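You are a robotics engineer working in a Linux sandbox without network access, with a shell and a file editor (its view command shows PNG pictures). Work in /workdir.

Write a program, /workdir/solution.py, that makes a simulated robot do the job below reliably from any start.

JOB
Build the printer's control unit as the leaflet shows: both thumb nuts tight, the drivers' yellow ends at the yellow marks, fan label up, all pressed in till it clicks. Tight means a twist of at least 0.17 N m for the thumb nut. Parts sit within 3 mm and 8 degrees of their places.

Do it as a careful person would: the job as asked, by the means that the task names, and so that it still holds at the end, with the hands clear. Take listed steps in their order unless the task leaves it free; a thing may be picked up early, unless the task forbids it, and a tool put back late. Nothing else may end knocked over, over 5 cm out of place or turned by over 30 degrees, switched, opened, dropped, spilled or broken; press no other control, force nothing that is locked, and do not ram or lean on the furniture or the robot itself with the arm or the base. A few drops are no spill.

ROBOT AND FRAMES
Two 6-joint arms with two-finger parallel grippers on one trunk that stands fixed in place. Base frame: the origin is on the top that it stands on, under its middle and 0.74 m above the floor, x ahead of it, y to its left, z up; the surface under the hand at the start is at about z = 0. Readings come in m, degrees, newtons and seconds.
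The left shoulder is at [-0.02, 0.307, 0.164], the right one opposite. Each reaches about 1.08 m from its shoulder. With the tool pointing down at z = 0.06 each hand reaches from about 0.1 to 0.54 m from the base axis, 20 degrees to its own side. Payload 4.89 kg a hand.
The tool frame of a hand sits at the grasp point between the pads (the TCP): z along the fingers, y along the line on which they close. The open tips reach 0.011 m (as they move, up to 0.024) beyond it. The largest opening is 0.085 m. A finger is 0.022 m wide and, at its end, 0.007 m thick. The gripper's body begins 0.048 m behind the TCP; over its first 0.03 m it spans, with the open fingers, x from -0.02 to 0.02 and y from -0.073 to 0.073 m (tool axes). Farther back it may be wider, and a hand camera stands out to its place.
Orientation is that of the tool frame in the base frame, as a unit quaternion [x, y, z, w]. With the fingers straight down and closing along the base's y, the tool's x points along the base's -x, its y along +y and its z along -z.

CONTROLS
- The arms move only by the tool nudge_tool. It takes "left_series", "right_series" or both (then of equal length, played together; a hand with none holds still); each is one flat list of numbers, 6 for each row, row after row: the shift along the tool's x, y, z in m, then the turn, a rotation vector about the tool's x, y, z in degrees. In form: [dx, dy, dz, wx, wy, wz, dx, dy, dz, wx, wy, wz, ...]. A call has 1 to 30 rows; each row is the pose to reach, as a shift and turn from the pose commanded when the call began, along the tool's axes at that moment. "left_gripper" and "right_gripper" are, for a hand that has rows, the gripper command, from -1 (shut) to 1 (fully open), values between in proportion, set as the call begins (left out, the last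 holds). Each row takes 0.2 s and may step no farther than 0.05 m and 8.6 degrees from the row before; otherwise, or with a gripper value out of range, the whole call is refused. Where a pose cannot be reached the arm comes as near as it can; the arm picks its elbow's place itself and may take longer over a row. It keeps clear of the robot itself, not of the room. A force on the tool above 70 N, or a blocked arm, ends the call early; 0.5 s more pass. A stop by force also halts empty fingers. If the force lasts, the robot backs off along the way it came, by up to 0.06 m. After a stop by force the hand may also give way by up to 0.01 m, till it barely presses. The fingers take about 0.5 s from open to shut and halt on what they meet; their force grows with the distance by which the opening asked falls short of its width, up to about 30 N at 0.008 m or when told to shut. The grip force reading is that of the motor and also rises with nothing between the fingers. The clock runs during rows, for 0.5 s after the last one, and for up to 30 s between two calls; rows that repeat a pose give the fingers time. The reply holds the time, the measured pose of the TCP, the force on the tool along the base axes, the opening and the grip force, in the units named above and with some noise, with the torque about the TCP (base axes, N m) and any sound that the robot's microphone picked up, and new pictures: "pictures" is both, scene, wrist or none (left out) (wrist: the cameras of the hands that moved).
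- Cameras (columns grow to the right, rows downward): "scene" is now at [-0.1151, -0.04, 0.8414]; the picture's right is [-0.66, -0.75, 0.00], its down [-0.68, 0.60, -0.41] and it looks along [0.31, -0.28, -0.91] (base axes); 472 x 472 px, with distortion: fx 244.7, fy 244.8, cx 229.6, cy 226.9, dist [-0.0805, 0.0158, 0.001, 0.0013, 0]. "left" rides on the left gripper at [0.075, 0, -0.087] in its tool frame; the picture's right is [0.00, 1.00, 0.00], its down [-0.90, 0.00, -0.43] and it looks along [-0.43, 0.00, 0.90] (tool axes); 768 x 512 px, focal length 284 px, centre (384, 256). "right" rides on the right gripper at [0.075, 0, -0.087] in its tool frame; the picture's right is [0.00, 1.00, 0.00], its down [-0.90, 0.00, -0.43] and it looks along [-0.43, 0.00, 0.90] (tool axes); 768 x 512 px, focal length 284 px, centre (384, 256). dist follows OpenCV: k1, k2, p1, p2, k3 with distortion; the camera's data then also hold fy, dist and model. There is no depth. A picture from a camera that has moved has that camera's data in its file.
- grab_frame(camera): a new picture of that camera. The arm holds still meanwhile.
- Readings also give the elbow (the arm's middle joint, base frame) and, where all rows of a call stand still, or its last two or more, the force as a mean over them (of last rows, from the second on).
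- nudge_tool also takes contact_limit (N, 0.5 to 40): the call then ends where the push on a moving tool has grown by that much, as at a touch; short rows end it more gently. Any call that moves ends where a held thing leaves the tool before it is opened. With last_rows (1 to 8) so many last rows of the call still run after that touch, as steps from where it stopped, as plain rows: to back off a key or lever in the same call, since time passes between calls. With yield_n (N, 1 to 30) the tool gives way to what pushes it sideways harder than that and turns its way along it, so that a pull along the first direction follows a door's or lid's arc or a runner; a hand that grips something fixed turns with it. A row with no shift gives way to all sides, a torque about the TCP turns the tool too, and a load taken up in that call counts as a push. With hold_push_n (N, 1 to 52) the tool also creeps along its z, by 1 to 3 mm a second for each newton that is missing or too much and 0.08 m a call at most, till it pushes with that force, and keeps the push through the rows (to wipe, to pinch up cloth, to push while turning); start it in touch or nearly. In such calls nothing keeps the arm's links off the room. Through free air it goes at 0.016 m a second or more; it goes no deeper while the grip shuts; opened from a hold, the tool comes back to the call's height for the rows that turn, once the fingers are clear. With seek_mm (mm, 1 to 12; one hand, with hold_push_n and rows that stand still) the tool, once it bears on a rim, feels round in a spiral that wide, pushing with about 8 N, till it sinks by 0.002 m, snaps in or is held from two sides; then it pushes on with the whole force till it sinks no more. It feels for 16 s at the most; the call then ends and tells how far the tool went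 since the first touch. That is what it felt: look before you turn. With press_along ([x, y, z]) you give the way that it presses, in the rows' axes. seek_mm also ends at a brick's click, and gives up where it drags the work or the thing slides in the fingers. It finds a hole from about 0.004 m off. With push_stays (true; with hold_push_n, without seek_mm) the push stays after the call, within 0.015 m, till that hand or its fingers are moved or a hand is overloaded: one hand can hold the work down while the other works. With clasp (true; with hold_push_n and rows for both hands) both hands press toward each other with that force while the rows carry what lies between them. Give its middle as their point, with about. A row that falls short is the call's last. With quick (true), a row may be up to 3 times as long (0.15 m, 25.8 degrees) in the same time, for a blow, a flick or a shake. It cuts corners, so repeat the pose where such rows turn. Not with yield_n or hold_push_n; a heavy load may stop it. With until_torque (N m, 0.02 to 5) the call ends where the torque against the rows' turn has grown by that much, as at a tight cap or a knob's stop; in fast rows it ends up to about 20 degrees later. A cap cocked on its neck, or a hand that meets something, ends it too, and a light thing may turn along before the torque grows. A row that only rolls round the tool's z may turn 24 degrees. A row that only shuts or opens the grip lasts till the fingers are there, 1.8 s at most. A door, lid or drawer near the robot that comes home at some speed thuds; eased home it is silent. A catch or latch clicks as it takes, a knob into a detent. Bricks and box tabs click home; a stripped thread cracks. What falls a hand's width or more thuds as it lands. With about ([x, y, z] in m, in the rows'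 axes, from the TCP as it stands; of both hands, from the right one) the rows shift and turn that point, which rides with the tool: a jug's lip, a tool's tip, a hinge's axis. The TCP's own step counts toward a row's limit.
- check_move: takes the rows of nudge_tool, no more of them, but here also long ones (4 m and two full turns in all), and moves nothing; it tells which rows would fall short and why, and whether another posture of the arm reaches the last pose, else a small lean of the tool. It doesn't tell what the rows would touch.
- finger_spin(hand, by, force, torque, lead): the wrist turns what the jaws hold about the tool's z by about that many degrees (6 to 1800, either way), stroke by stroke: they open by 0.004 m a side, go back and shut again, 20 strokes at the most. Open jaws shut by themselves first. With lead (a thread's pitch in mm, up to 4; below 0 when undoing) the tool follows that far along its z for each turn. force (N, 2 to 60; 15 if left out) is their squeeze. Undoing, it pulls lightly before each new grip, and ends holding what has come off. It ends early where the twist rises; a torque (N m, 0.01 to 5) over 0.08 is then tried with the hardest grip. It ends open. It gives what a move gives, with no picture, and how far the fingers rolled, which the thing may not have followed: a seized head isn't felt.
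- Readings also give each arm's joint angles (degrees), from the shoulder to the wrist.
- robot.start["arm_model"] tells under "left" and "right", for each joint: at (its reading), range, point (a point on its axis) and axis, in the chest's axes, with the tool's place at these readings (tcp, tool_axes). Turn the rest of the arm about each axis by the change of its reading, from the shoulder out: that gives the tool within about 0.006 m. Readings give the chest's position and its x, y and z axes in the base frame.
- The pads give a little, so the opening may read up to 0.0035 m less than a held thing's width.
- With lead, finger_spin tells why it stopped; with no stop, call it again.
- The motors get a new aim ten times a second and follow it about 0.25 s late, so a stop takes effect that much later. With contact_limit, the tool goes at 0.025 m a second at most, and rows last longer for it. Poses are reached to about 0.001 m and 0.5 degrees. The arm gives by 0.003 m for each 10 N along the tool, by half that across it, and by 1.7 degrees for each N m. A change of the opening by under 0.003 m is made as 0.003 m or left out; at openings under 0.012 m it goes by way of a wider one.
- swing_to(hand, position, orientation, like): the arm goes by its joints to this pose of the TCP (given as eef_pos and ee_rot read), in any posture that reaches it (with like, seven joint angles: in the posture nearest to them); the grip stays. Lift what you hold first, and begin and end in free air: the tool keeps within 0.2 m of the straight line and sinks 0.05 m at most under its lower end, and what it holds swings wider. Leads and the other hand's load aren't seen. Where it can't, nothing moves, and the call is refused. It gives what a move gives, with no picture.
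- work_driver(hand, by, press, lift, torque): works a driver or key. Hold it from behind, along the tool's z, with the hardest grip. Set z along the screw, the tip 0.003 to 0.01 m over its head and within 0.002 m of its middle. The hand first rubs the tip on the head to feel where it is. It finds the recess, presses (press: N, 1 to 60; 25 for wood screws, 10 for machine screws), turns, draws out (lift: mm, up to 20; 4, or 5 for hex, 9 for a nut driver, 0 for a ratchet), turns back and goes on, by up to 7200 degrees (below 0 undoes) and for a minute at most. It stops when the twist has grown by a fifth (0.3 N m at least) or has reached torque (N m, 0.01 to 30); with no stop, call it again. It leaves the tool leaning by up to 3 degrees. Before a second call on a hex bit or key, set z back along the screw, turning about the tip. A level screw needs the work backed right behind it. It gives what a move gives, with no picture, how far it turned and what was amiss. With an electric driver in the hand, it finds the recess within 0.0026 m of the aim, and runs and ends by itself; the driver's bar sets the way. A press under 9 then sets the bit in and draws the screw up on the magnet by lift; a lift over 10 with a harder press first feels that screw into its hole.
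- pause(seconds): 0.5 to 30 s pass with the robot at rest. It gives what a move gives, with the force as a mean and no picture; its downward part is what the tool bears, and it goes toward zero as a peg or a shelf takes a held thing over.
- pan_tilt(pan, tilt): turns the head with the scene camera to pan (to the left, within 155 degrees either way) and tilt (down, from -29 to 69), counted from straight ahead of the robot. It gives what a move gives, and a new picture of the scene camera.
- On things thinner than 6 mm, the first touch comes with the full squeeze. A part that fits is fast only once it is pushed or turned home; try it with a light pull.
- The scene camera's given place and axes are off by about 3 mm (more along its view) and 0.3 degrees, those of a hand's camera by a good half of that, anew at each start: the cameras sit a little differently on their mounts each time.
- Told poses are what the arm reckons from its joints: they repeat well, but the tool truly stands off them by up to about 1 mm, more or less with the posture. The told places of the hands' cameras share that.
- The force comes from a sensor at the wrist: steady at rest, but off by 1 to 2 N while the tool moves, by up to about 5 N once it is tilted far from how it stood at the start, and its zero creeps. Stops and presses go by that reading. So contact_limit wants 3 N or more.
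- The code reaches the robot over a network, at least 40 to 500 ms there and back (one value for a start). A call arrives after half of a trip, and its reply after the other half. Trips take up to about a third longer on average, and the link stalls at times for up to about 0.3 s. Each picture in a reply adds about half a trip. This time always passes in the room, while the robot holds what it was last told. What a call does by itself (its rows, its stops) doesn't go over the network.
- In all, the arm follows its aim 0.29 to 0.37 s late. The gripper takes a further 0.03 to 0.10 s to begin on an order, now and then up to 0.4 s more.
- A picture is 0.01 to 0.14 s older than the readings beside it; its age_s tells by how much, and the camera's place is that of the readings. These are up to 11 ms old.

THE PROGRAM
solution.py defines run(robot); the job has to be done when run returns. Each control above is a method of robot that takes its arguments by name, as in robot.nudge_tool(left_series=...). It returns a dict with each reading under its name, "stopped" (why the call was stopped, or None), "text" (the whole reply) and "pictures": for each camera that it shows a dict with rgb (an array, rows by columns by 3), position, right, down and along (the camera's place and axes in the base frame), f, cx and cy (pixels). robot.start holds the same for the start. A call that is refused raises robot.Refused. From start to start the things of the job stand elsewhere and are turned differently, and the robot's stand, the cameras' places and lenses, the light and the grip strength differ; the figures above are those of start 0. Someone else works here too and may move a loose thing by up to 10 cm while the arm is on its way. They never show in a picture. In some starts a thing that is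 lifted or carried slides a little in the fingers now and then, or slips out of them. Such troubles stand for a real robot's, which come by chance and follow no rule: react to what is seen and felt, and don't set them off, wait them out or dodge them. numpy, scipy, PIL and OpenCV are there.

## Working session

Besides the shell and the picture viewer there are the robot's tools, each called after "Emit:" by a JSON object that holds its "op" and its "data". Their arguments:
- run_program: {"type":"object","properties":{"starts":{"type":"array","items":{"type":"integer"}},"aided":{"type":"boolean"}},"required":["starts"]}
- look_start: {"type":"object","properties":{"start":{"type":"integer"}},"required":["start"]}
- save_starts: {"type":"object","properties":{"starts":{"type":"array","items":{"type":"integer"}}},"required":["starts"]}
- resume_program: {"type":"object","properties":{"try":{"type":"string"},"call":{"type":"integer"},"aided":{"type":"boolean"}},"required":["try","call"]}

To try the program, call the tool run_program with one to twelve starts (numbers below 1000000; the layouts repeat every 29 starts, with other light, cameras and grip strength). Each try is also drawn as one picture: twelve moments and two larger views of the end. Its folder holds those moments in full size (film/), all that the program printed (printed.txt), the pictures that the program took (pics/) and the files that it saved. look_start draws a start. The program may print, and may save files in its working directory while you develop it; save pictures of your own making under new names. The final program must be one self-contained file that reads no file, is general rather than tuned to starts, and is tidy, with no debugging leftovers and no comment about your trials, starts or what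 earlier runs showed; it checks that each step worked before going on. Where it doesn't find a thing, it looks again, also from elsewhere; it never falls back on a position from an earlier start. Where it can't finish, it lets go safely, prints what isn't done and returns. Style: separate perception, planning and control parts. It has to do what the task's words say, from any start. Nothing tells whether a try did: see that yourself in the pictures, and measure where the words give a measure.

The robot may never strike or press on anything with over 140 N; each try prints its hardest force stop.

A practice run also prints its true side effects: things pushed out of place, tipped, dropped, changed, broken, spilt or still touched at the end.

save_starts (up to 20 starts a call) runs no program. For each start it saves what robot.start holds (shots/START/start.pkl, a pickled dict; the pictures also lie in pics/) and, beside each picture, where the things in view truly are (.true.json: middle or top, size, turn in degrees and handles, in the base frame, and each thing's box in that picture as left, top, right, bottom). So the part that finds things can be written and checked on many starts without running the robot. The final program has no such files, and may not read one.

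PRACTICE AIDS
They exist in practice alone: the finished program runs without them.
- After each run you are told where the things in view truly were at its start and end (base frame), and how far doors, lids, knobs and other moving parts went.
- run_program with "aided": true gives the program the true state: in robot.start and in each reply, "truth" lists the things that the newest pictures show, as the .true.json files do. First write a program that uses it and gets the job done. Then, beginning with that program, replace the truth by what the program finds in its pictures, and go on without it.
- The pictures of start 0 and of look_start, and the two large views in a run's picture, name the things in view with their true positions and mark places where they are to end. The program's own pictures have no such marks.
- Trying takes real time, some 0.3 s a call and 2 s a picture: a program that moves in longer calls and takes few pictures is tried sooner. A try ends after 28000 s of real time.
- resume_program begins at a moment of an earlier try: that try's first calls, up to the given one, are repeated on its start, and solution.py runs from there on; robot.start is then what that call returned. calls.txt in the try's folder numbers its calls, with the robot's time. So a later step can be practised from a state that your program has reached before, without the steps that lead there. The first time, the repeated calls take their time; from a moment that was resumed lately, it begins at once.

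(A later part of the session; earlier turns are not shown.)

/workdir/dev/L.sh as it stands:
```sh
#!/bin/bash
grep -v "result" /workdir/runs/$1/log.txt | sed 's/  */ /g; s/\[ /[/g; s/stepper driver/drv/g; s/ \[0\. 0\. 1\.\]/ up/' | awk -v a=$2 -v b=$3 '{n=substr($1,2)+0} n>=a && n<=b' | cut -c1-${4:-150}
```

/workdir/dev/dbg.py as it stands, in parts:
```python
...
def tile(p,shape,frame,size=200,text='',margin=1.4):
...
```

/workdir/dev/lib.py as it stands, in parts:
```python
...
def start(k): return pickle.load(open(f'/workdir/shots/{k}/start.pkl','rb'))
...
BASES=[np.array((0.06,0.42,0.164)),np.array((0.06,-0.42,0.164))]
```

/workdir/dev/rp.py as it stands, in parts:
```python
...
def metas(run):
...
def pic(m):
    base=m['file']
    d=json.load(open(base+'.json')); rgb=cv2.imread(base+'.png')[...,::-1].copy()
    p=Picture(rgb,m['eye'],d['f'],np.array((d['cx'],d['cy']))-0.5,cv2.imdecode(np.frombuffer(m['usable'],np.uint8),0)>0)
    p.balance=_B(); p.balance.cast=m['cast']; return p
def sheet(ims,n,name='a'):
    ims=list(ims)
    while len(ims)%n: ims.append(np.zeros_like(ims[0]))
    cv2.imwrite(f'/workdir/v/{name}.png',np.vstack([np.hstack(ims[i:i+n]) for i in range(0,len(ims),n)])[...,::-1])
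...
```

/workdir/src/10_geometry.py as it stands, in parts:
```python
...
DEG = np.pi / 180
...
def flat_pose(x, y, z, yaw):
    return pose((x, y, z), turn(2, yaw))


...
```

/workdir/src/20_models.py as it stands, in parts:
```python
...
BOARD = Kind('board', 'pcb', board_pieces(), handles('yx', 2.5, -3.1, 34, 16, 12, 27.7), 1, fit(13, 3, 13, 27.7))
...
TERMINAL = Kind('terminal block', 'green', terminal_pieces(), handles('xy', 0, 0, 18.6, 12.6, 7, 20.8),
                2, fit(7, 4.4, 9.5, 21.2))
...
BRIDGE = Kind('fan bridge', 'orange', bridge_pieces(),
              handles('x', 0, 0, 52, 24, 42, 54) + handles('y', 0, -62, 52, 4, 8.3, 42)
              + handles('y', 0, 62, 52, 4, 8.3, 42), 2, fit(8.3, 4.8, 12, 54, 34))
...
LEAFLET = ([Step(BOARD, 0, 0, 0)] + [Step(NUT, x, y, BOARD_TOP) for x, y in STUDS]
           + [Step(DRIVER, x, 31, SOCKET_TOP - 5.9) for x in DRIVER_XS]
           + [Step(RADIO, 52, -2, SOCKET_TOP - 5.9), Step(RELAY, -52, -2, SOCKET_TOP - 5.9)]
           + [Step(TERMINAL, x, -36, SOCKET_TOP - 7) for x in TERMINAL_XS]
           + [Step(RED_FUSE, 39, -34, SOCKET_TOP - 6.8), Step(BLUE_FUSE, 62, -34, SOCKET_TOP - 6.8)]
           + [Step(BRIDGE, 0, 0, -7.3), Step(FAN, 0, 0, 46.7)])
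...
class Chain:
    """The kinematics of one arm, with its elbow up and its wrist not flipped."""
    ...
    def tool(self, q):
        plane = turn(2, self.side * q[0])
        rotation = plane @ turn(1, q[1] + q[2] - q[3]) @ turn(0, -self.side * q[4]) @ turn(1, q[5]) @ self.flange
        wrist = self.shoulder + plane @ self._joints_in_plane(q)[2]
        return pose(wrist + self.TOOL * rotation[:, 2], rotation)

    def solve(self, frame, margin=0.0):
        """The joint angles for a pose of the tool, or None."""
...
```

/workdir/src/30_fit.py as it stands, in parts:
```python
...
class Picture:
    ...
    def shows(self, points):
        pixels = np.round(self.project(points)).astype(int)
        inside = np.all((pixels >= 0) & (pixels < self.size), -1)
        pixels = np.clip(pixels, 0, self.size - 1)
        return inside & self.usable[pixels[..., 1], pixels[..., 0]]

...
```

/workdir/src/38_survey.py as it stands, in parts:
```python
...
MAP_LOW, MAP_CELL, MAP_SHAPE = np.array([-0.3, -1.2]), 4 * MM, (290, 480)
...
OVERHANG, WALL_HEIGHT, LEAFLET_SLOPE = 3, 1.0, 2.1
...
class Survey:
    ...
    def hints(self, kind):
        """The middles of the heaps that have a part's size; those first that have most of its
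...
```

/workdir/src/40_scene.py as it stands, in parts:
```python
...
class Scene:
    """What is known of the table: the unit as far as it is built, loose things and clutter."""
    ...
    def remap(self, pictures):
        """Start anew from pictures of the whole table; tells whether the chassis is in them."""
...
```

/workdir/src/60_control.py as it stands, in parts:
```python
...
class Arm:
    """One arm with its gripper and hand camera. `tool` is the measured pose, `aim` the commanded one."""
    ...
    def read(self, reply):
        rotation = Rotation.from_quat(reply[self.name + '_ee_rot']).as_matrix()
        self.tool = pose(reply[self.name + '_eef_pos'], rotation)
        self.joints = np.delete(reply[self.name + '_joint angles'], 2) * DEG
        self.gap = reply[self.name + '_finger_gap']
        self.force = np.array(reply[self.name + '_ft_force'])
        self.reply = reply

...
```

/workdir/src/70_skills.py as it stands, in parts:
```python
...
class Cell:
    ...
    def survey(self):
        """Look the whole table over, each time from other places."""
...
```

```bash
cd /workdir && cat > dev/t124.py <<'E'
exec(open('/workdir/dev/rp.py').read())
cv2.setNumThreads(1)
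S=start(0); BASES=[Chain(h,S).shoulder for h in ('left','right')]
def scene_from(run,lo,hi,done):
    M=metas(run); P=[pic(m) for m in M if m['tag']=='pic' and lo<=m['n']<=hi]
    sc=Scene(BASES); sc.done=[LEAFLET[i] for i in done]; ok=sc.remap(P); return sc,P
def show(sc,marks=()):
    sv=sc.survey; taken=~sv.free[:OVERHANG].all(0)&sv.seen&sv.stock
    im=np.dstack([taken*255,np.clip(sc.clutter/0.1,0,1)*200,(~sv.seen)*120]).astype(np.uint8)
    im=cv2.resize(im,None,fx=3,fy=3,interpolation=cv2.INTER_NEAREST)
    for p in marks: c=(np.array(p[:2])-MAP_LOW)/MAP_CELL*3; cv2.circle(im,(int(c[1]),int(c[0])),7,(255,255,255),1)
    return im[150:800,100:1350]
if __name__=='__main__':
    sc,P=scene_from('025_start201',16,28,[]); H=sc.survey.hints(BOARD); print(len(P),H); a=show(sc,H)
    sc2,P2=scene_from('025_start174',338,350,range(12)); H=sc2.survey.hints(TERMINAL); print(len(P2),H,[(t.kind.name,t.centre) for t in sc2.loose]); b=show(sc2,H)
    cv2.imwrite('/workdir/v/a.png',np.vstack([a,b])[...,::-1])
    sheet([cv2.resize(np.where(p.usable[...,None],p.rgb,p.rgb//3),(512,341)) for p in P[:3]+P2[-4:-1]],3,'b')
E
timeout 300 python dev/t124.py; dev/L.sh 025_start174 279 337 | grep examine
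```

```text
9 []
9 [array([0.436, 0.488, 0.   ])] [('fan bridge', array([ 0.463, -0.668,  0.031])), ('fuse stand', array([ 0.401, -0.219,  0.005]))]
[282 1141s] examine termin L0.84 A0.78 B1.00 OK [0.4635 -0.522 0.0063] [0. 1. 0.] [-0.7 0. 0.1] [0. -1.2 -0. ] [('terminal block', [0.5, -0.0, 0.7], 9
[311 1224s] examine termin L0.82 A0.75 B0.98 OK [0.4014 -0.7947 0.0063] [0. 1. 0.] [1.2 0. 0.6] [0. -0.8 -0. ] [('terminal block', [0.6, -0.3, 0.7], 9
```

View /workdir/v/a.png

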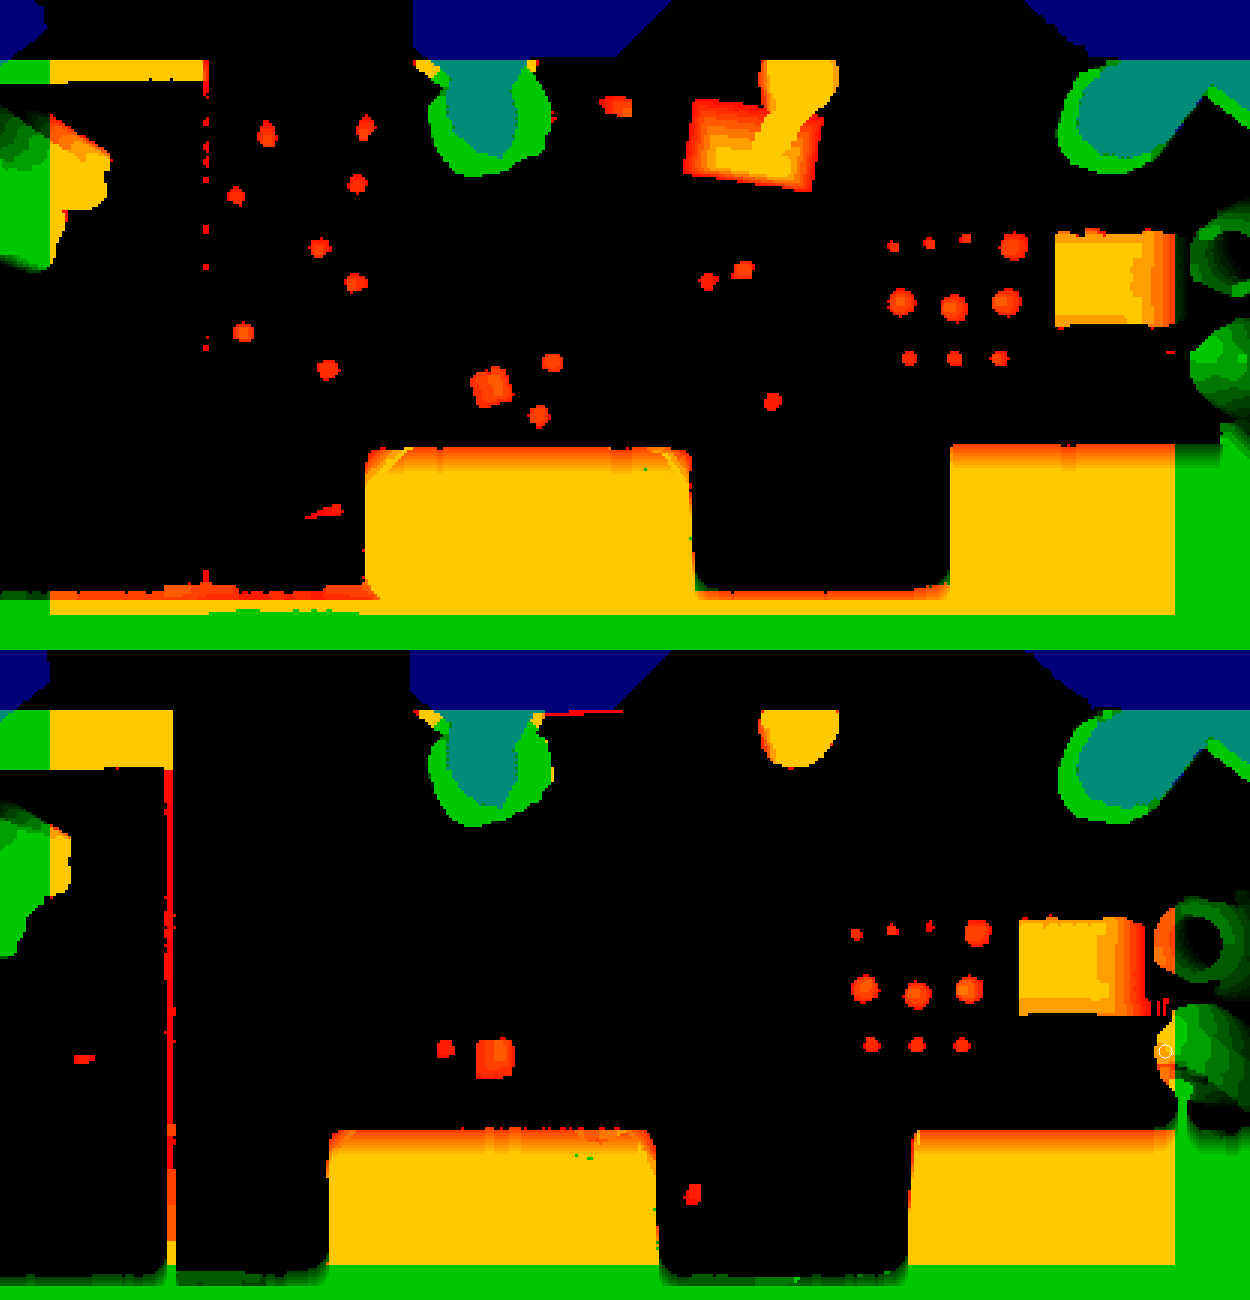

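View /workdir/v/b.png

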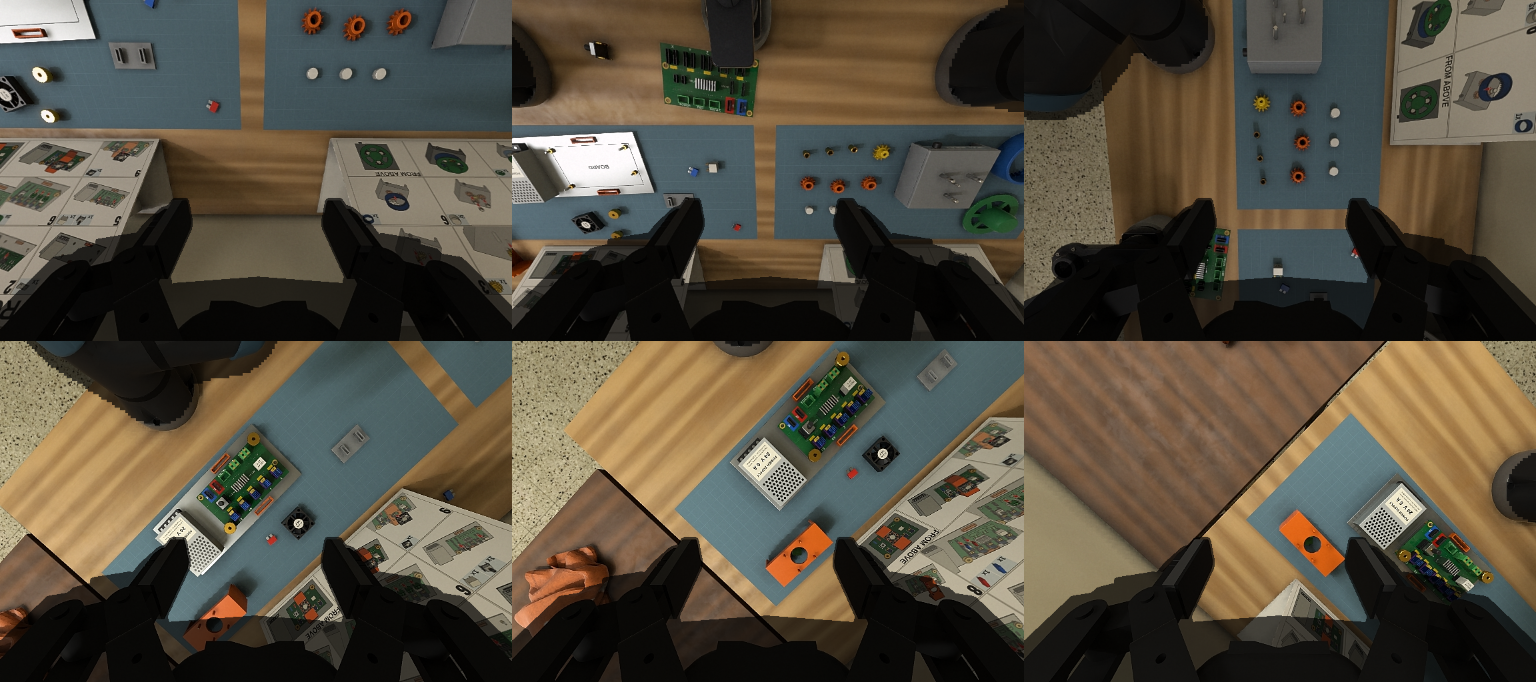

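```bash
cd /workdir && grep -h -B1 -A4 check_move dev/x13.py dev/x12.py | head -40; grep -h -A3 "check_move" runs/0*/calls.log 2>/dev/null | head -12 | cut -c1-400
```

```text
            rows=[(*m[:3,3],*Rotation.from_matrix(m[:3,:3]).as_rotvec(degrees=True)) for m in moves]
            try: r=g.check_move(**{arm.name+'_series':np.ravel(rows).tolist()})
            except robot.Refused as e: log('refused',e); continue
            m=re.search(r'\(row (\d+): ([^;]*);',r['text']); i=int(m.group(1))-1 if m else len(qs)-1
            sp=arm.chain.spheres(qs[i])
            log(y,z,hd,tilt,'x',round(arm.chain.tool(qs[i])[0,3],3),m and m.group(2)[-12:],np.round(clear(qs[i])[1:]*1e3),sp[0][-1,:3].round(3))
--
            rows=[(*m[:3,3],*Rotation.from_matrix(m[:3,:3]).as_rotvec(degrees=True)) for m in moves]
            try: r=g.check_move(**{arm.name+'_series':np.ravel(rows).tolist()})
            except robot.Refused as e: log('refused',e); continue
            counts[i]+=1; m=re.search(r'\(row (\d+): ([^;]*);',r['text'])
            OUT.append(dict(arm=arm.name,i=i,qs=qs,C=np.array([clear(p) for p in qs]),row=m and int(m.group(1))-1,why=m and m.group(2),other=arm.other.joints))
        log(arm.name,counts)
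#3 check_move {'right_series': '12 rows [0.0738, 0.0628, 0.2201, 0.0, 0.0, 0.0]'} wall 0.5 total 6
    right hand would fall short: row 11, 12 (row 11: the arm would meet the robot's body; short by 0.041 m and 0.0 degrees; another posture of the arm reaches the last pose)
#4 check_move {'right_series': '12 rows [0.0738, 0.0628, 0.2201, 0.0, 20.0, 0.0]'} wall 0.1 total 6
    every row is in reach
#5 check_move {'right_series': '12 rows [0.0738, 0.0628, 0.2201, 0.0, -20.0, 0.0]'} wall 0.2 total 6
    right hand would fall short: row 5, 6, 7, 8, 9, 10, 11, 12 (row 5: the arm would meet the robot's body; short by 0.003 m and 1.0 degrees; no clear posture reaches the last pose from here; it does with the tool turned by [-20.0, 21.0, -7.0] degrees about the base axes)
#6 check_move {'right_series': '12 rows [0.0738, 0.0628, 0.2201, 0.0, 35.0, 0.0]'} wall 0.1 total 6
    every row is in reach
#7 check_move {'right_series': '12 rows [0.0738, 0.0628, 0.2201, 0.0, -35.0, 0.0]'} wall 0.3 total 7
    right hand would fall short: row 4, 5, 6, 7, 8, 9, 10, 11, 12 (row 4: the arm would meet the robot's body; short by 0.009 m and 3.0 degrees; no clear posture reaches the last pose from here)
#8 check_move {'right_series': '12 rows [0.0738, 0.0628, 0.2201, 0.0, 0.0, -45.0]'} wall 0.3 total 7
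    right hand would fall short: row 10, 11, 12 (row 10: the arm would meet the robot's body; short by 0.052 m and 0.0 degrees; another posture of the arm reaches the last pose)
```

```bash
cd /workdir && cat > dev/t125.py <<'E'
exec(open('/workdir/dev/rp.py').read())
r=sys.argv[1]; name=sys.argv[2]; seen=[]
for m in metas(r):
    if m['tag']=='pic' and m['truth']:
        for t in m['truth']:
            if name in t['name'] and t['centre'][2]<float(sys.argv[3]) and all(np.linalg.norm(np.subtract(t['centre'],c))>0.003 for c,_ in seen):
                seen.append((t['centre'],[m['n']])); print('new',m['n'],t['centre'],t['tilt'])
            for c,l in seen:
                if name in t['name'] and np.linalg.norm(np.subtract(t['centre'],c))<=0.003: l.append(m['n'])
for c,l in seen: print(c,l[0],l[-1])
E
timeout 100 python dev/t125.py 025_start174 terminal 0.02; python - <<'E'
exec(open('/workdir/dev/rp.py').read())
M=metas('025_start174'); ims=[]
for m in M:
    if m['tag']=='pic' and (m['n']<13 or 338<m['n']<352 or m['n']>488):
        p=pic(m); c=np.array([0.44,-0.67,0.02])
        if p.shows(c):
            f=flat_pose(0.44,-0.67,0,0); ims.append(tile(p,BRIDGE.shape,f,300,str(m['n']),1.2,False))
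sheet(ims[:15],5)
E
```

```text
new 2 [0.393, -0.678, 0.007] 90
new 2 [0.464, -0.522, 0.007] 90
new 2 [0.402, -0.795, 0.007] 90
new 126 [0.468, -0.669, 0.007] 90
new 296 [0.47, -0.311, 0.011] 0
new 324 [0.33, -0.01, 0.011] 0
[0.393, -0.678, 0.007] 2 120
[0.464, -0.522, 0.007] 2 283
[0.402, -0.795, 0.007] 2 312
[0.468, -0.669, 0.007] 126 513
[0.47, -0.311, 0.011] 296 296
[0.33, -0.01, 0.011] 324 324
```

View /workdir/v/a.png

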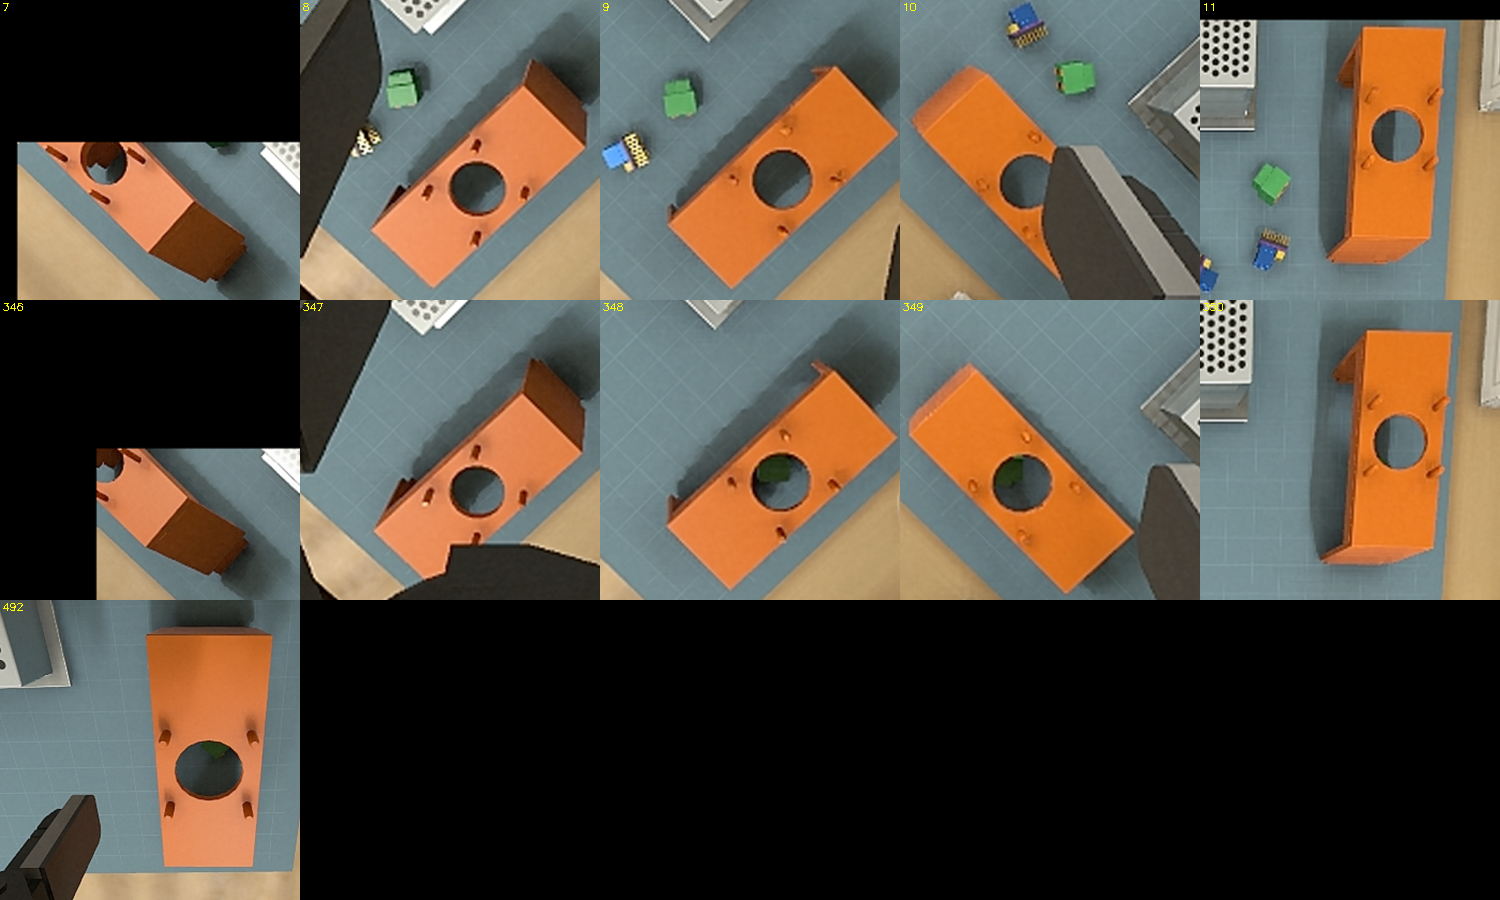

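```bash
cd /workdir && head -22 src/10_geometry.py && python - <<'E'
exec(open('/workdir/dev/rp.py').read())
S=start(0); print(S['arm_model']['right']['range'], S['arm_model']['left']['range'])
for h in ('left','right'):
    c=Chain(h,S); print(c.shoulder,c.tool(np.array(Arm.PARKED[h])*DEG)[:3,3])
c=Chain('right',S)
for q0 in (-163,-175,-185,-200): q=np.array((q0,-10,112,102,90,-60))*DEG; print(q0,c.tool(q)[:3,3], c.solve(c.tool(q)) is not None)
E
cat dev/t114.py; cat dev/t57.py | head -50
```

```text
import functools
import itertools
import re
from collections import Counter, namedtuple

import cv2
import numpy as np
from scipy import ndimage
from scipy.spatial.transform import Rotation

MM = 1e-3
DEG = np.pi / 180
UP = np.array([0.0, 0.0, 1.0])


# =============================================================================
# Geometry: poses are 4 x 4 matrices, lengths are metres, angles radians
# =============================================================================

def unit(v):
    return np.asarray(v, float) / np.linalg.norm(v)

[[-170.0, 170.0], [-95.0, 112.0], [0.0, 0.0], [2.0, 164.0], [-66.0, 273.0], [-170.0, 170.0], [-175.0, 175.0]] [[-170.0, 170.0], [-95.0, 112.0], [0.0, 0.0], [2.0, 164.0], [-66.0, 273.0], [-170.0, 170.0], [-175.0, 175.0]]
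[0.06  0.42  0.164] [0.388 0.331 0.307]
[ 0.06  -0.42   0.164] [-0.293 -0.668  0.259]
-163 [-0.293 -0.668  0.259] True
-175 [-0.336 -0.589  0.259] False
-185 [-0.36  -0.518  0.259] False
-200 [-0.371 -0.406  0.259] True
# rebuild a scene from the pictures of a run: scene_at(run, lo, hi, done)
exec(open('/workdir/dev/rp.py').read())
cv2.setNumThreads(1)
class FA:
    def __init__(s,name,S):
        s.name=name; s.chain=Chain(name,S); s.park_joints=np.array(Arm.PARKED[name])*DEG; s.park_pose=s.chain.tool(s.park_joints); s.parked=np.vstack(s.chain.spheres(s.park_joints)); s.aim=s.park_pose; s.joints=s.park_joints
def scene_at(run,lo,hi,done):
    S=start(0); arms=[FA('left',S),FA('right',S)]; arms[0].other,arms[1].other=arms[1],arms[0]
    M=metas(run); ms=[m for m in M if m['tag']=='pic' and lo<=m['n']<=hi]; sc=Scene([a.chain.shoulder for a in arms]); sc.done=[LEAFLET[i] for i in done]
    sc.remap([pic(m) for m in ms[:9]])
    for m in ms[9:]: sc.learn(pic(m))
    return sc,arms,M
def why(P,arm,tool,gap):
    low,high=(arm.chain.solve(shifted(tool,UP*l),6*DEG) for l in (0,0.07))
    if low is None or high is None: return 'IK'
    sp=arm.chain.spheres(low); return f'work {P.terrain.room_at_work(tool,gap):.4f} links {P.terrain.room_for_links(sp):.3f} robot {min(robot_room(s,arm.other.parked) for s in (sp,arm.chain.spheres(high))):.3f}'
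def legs(P,transfer):
    arm, grasp, terrain = transfer.arm, transfer.grasp, P.whole_terrain
    pick, place = P.thing.frame @ grasp.frame, transfer.target @ grasp.frame
    view, empty = lookout(pick, terrain), hand_points(FULL_GAP)
    L = ((arm.park_pose, backed_off(place, P.kind), empty), (arm.aim, view, empty),(view, backed_off(pick, P.kind), hand_points(grasp.width + 2 * SIDE_ROOM)),(pick, place, hand_points(grasp.width, apply(inverse(grasp.frame), P.outline))))
    return arm.name[0]+''.join(str(int(bool(plan_route(arm.chain, a, b, terrain, p, arm.other.parked,P.margin)))) for a,b,p in L)
exec(open('/workdir/dev/t54.py').read())
KINDS['fuse stand']=STAND
def stand_of(k,S):
    path=f'/workdir/dev/cache/stand{k}.pkl'
    if not os.path.exists(path):
        P,T=survey_data(k); sv=Survey([Colouring(p) for p in P],BASES); sv.explain([Thing(CHASSIS,S['unit'])])
        c=max(sv.sightings(STAND),key=lambda s:s.worth); print('stand',k,c.frame[:3,3],round(yaw_of(c.frame)/DEG),round(c.worth,2)); pickle.dump(flat_pose(*c.frame[:2,3],0,yaw_of(c.frame)),open(path,'wb'))
    return pickle.load(open(path,'rb'))
def scene_of(k):
    S=pickle.load(open(f'/workdir/dev/cache/{k}.pkl','rb')); sc=Scene(BASES); sv=Survey.__new__(Survey)
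    sv.free=np.unpackbits(S['free'])[:len(LEVELS)*MAP_SHAPE[0]*MAP_SHAPE[1]].reshape(len(LEVELS),*MAP_SHAPE)>0; sv.seen=S['seen']; sv.wall=S['wall']
    things=[]
    if not any(n=='fuse stand' for n,f in S['things']): S['things'].append(('fuse stand',stand_of(k,S)))
    for n,f in S['things']:
        kind=KINDS[n]; f=f.copy()
        if kind is NUT: f=flat_pose(*apply(f,NUT.shape.centre)[:2],0,0.1)
        things.append(Thing(kind,f)); sv.free|=footprint(kind.shape,f,14*MM)
    sc.survey=sv; sc.clutter=sv.heights(); sc.unit=Thing(CHASSIS,S['unit']); sc.loose=things
    return sc
if sys.argv[1]!='x':
 for k in map(int,sys.argv[1:]):
  sc=scene_of(k); arms=fake_arms(k); out=[]; t0=time.time(); stand=sc.known(STAND)[0]
  for i,step in enumerate(LEAFLET):
    ths=[t for t in sc.loose if t.kind is step.kind]
    if not ths: out.append('-'); sc.tick_off(step); continue
    th=ths[0]; s=''; t=time.time(); f0=th.frame.copy()
    for j in range(5):
        tostand=step.kind in FUSES and not th.raised
        seats=[stand.seat(h) for h in HOLDERS] if tostand else [sc.unit.seat(step.seat)]; tr=TransferPlanner(arms,sc,th,seats,WIDE).next_transfer()
        if tr is None: s+='~'; tr=TransferPlanner(arms,sc,th,seats,NARROW).next_transfer()
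        if tr is None: s+=f'NONE({step.kind.name} {f0[:2,3].round(3)} {f0[2,:3].round(1)})'; break
        s+=('R' if tr.grasp.rough else '')+tr.arm.name[0]
        if tr.final:
            tool=tr.target@tr.grasp.frame; l=round(lean_of(tool)/DEG); sh=max(-sc.terrain(th).room_at_work(tool,tr.grasp.width+2*RELEASE_ROOM),0)
            s+=(str(l) if l>3 else '')+(f's{sh*1e3:.0f}' if sh>0 else '')
            if not tostand: break
            th.raised=True; s+='>'
        th.frame=tr.target if tr.final else step.kind.settled(tr.target)
    else: s+='LOOP'
    out.append(s+(f'[{time.time()-t:.0f}s]' if time.time()-t>15 else '')); sc.loose.remove(th); sc.tick_off(step)
    seat=sc.unit.seat(step.seat)
    if step.kind is not BOARD and next(TransferPlanner(arms,sc,Thing(step.kind,seat),[seat],NARROW).presses(),None) is None: out[-1]+='!NOPRESS'
  print(k,' '.join(out),f'{time.time()-t0:.0f}s',flush=True)
```

```bash
cd /workdir; wc -l src/*; cat src/60_control.py
```

```text
   141 src/10_geometry.py
   401 src/20_models.py
   254 src/30_fit.py
    19 src/32_camera.py
   176 src/34_colour.py
   139 src/38_survey.py
   146 src/40_scene.py
   429 src/50_planning.py
   165 src/60_control.py
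   247 src/70_skills.py
   113 src/80_job.py
  2230 total


# =============================================================================
# Control: moving the arms and reading their sensors
# =============================================================================

class Trouble(Exception):
    """A step didn't go as planned."""


def between(a, b, share):
    rotation = Rotation.from_rotvec(share * Rotation.from_matrix(a[:3, :3].T @ b[:3, :3]).as_rotvec())
    return pose(a[:3, 3] + share * (b[:3, 3] - a[:3, 3]), a[:3, :3] @ rotation.as_matrix())


def paced(path, stride, swing=5 * DEG, eased=False):
    """Poses along a path (without its first one) that lie at most a stride and a swing apart."""
    marks = np.cumsum([0] + [max(distance(a, b) / stride, angle_between(a, b) / swing) + 1e-9
                             for a, b in zip(path, path[1:])])
    count = int(marks[-1] * (1.34 if eased else 1)) + 1
    shares = np.arange(1, count + 1) / count
    if eased:
        shares = np.interp(shares, (0, 0.25, 0.75, 1), (0, 1 / 6, 5 / 6, 1))
    places = np.interp(shares * marks[-1], marks, np.arange(len(path)))
    firsts = np.minimum(places.astype(int), len(path) - 2)
    return [between(path[i], path[i + 1], place - i) for i, place in zip(firsts, places)]


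def at_height(frame, z):
    return shifted(frame, UP * (z - frame[2, 3]))


class Arm:
    """One arm with its gripper and hand camera. `tool` is the measured pose, `aim` the commanded one."""
    PARKED = {'left': (-8, -25, 115, 90, 90, 0), 'right': (-163, -10, 112, 102, 90, -60)}
    GIVE = np.array([0.2, 0.2, 0.39]) * MM  # for each newton along the tool's axes

    def __init__(self, robot, name):
        self.robot, self.name, self.other = robot, name, None
        self.chain = Chain(name, robot.start)
        self.park_joints = np.array(self.PARKED[name]) * DEG
        self.park_pose, self.parked = self.chain.tool(self.park_joints), np.vstack(self.chain.spheres(self.park_joints))
        self.read(robot.start)
        self.aim, self.clicked = self.tool, False
        self.camera = HandCamera(Picture.from_reply(robot.start['pictures'][name]), self.tool, self.gap)

    def read(self, reply):
        rotation = Rotation.from_quat(reply[self.name + '_ee_rot']).as_matrix()
        self.tool = pose(reply[self.name + '_eef_pos'], rotation)
        self.joints = np.delete(reply[self.name + '_joint angles'], 2) * DEG
        self.gap = reply[self.name + '_finger_gap']
        self.force = np.array(reply[self.name + '_ft_force'])
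        self.reply = reply

    def call(self, control, **arguments):
        try:
            self.read(getattr(self.robot, control)(**arguments))
        except self.robot.Refused as refusal:
            raise Trouble(f'{control} was refused: {refusal}') from refusal
        self.clicked |= bool(re.search('heard:.*(snap|click)', self.reply['text']))

    def spheres(self):
        return np.vstack(self.chain.spheres(self.joints))

    def is_parked(self):
        return np.abs(self.joints - self.park_joints).max() < 5 * DEG

    def picture(self):
        """The newest picture of the hand camera; it is taken now unless the last move brought one."""
        reply = self.reply if self.name in self.reply['pictures'] else self.robot.grab_frame(camera=self.name)
        spheres = np.vstack([*self.chain.spheres(self.joints)[:3], self.other.spheres()])
        picture = Picture.from_reply(reply['pictures'][self.name])
        return self.camera.corrected(picture, self.tool, self.gap, spheres + (0, 0, 0, 9 * MM))

    def follow(self, tools, gap=None, look=False, pressing=False, **options):
        """Send the tool through these poses; False if a contact limit ended that early."""
        if gap is not None:
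            options[self.name + '_gripper'] = float(np.clip(2 * gap / FULL_GAP - 1, -1, 1))
        while tools:
            moves = [inverse(self.aim) @ tool for tool in tools[:30]]
            moves = list(itertools.takewhile(lambda move: angle_between(move, np.eye(4)) < 160 * DEG, moves))
            rows = [(*move[:3, 3], *Rotation.from_matrix(move[:3, :3]).as_rotvec(degrees=True)) for move in moves]
            goal, tools = tools[len(moves) - 1], tools[len(moves):]
            if look and not tools:
                options['pictures'] = 'wrist'
            self.call('nudge_tool', **{self.name + '_series': np.ravel(rows).tolist()}, **options)
            stopped, miss = self.reply['stopped'], distance(goal, self.tool)
            arrived = miss < 2 * MM and angle_between(goal, self.tool) < 1 * DEG
            self.aim = self.tool if stopped else goal if pressing else between(goal, self.tool, 0.5 if arrived else 1)
            if stopped and 'contact_limit' in options:
                return False
            if stopped or miss > 20 * MM:
                raise Trouble(f'the {self.name} arm did not get there ({stopped})')
        return True

    def grip(self, gap):
        self.follow([self.aim], gap=gap)

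    def line(self, goal, stride=10 * MM):
        self.follow(paced([self.aim, goal], stride))

    def creep(self, *path, look=False):
        """Go along a path slowly enough to stop at an obstacle."""
        if not self.follow(paced([self.aim, *path], 5 * MM) + [path[-1]], contact_limit=8, look=look):
            raise Trouble(f'the {self.name} hand met something')

    def reach(self, goal, look=False):
        """Go over a nearby goal and gently down to it."""
        top = max(self.aim[2, 3], goal[2, 3])
        self.creep(at_height(self.aim, top), at_height(goal, top), goal, look=look)

    def touch_down(self, z):
        """Sink till the hand or what it holds bears on something, to height z at most; tells whether it does."""
        return not self.follow(paced([self.aim, at_height(self.aim, z)], 1.2 * MM), contact_limit=4)

    def press(self, forces, widen=False):
        """Push down with these forces in turn till there is a click; then ease off, widening the grip if asked."""
        for force in forces:
            if not self.clicked:
                axes = self.tool[:3, :3]
                goal = shifted(self.tool, -axes @ (self.GIVE * axes[2]) * force)
                self.follow(paced([self.aim, goal], 2 * MM) + [goal], pressing=True)
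        self.follow(paced([self.aim, self.tool], 4 * MM), gap=self.gap + 5 * MM if widen else None)

    def spin(self, torque, lead):
        """Screw on what is between the fingers; tells whether it came tight."""
        for _ in range(6):
            self.call('finger_spin', hand=self.name, by=1800, lead=lead / MM, torque=torque)
            self.aim = self.tool
            if self.reply['stopped']:
                break
        return 'rose to the torque' in str(self.reply['stopped'])

    def fly(self, legs, **options):
        """Go quickly along several paths in turn, with a short halt at the end of each."""
        tools, goal = [], legs[-1][-1]
        for leg in legs:
            if len(leg) > 2 or distance(*leg) > 1 * MM or angle_between(*leg) > 1 * DEG:
                tools += paced(leg, 70 * MM, 16 * DEG, eased=True) + leg[-1:]
        self.follow(tools + [goal], quick=True, **options)
        if angle_between(goal, self.tool) > 4 * DEG:
            raise Trouble(f'the {self.name} arm did not turn as it should')

    def cross(self, goal, terrain, load=None, gap=None, look=False):
        points = hand_points(self.gap, load if gap is None else hand_points(gap))
        route = next(filter(None, (plan_route(self.chain, self.aim, goal, terrain, points, self.other.spheres(), margin)
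                                   for margin in (WIDE, NARROW, LAST_RESORT))), None)
        if route is None:
            raise Trouble(f'no way for the {self.name} arm')
        legs = [[self.aim, route[0]], route, [route[-1], goal]]
        if gap is not None and gap > self.gap + 3 * MM and distance(self.aim, route[0]) > 2 * MM:
            self.fly(legs[:1])
            legs = legs[1:]
        self.fly(legs, gap=gap, look=look)

    def travel(self, goal, terrain, load=None, gap=None, look=False):
        """Rise, cross over and come down at the goal, with the other arm out of the way.
        The load is points in the tool frame."""
        if not self.other.is_parked():
            self.other.cross(self.other.park_pose, terrain)
        self.cross(goal, terrain, load, gap, look)

    def can_travel(self, goal, terrain, load=None):
        points = hand_points(FULL_GAP) if load is None else hand_points(self.gap, load)
        return plan_route(self.chain, self.aim, goal, terrain, points, self.other.parked, NARROW) is not None
```

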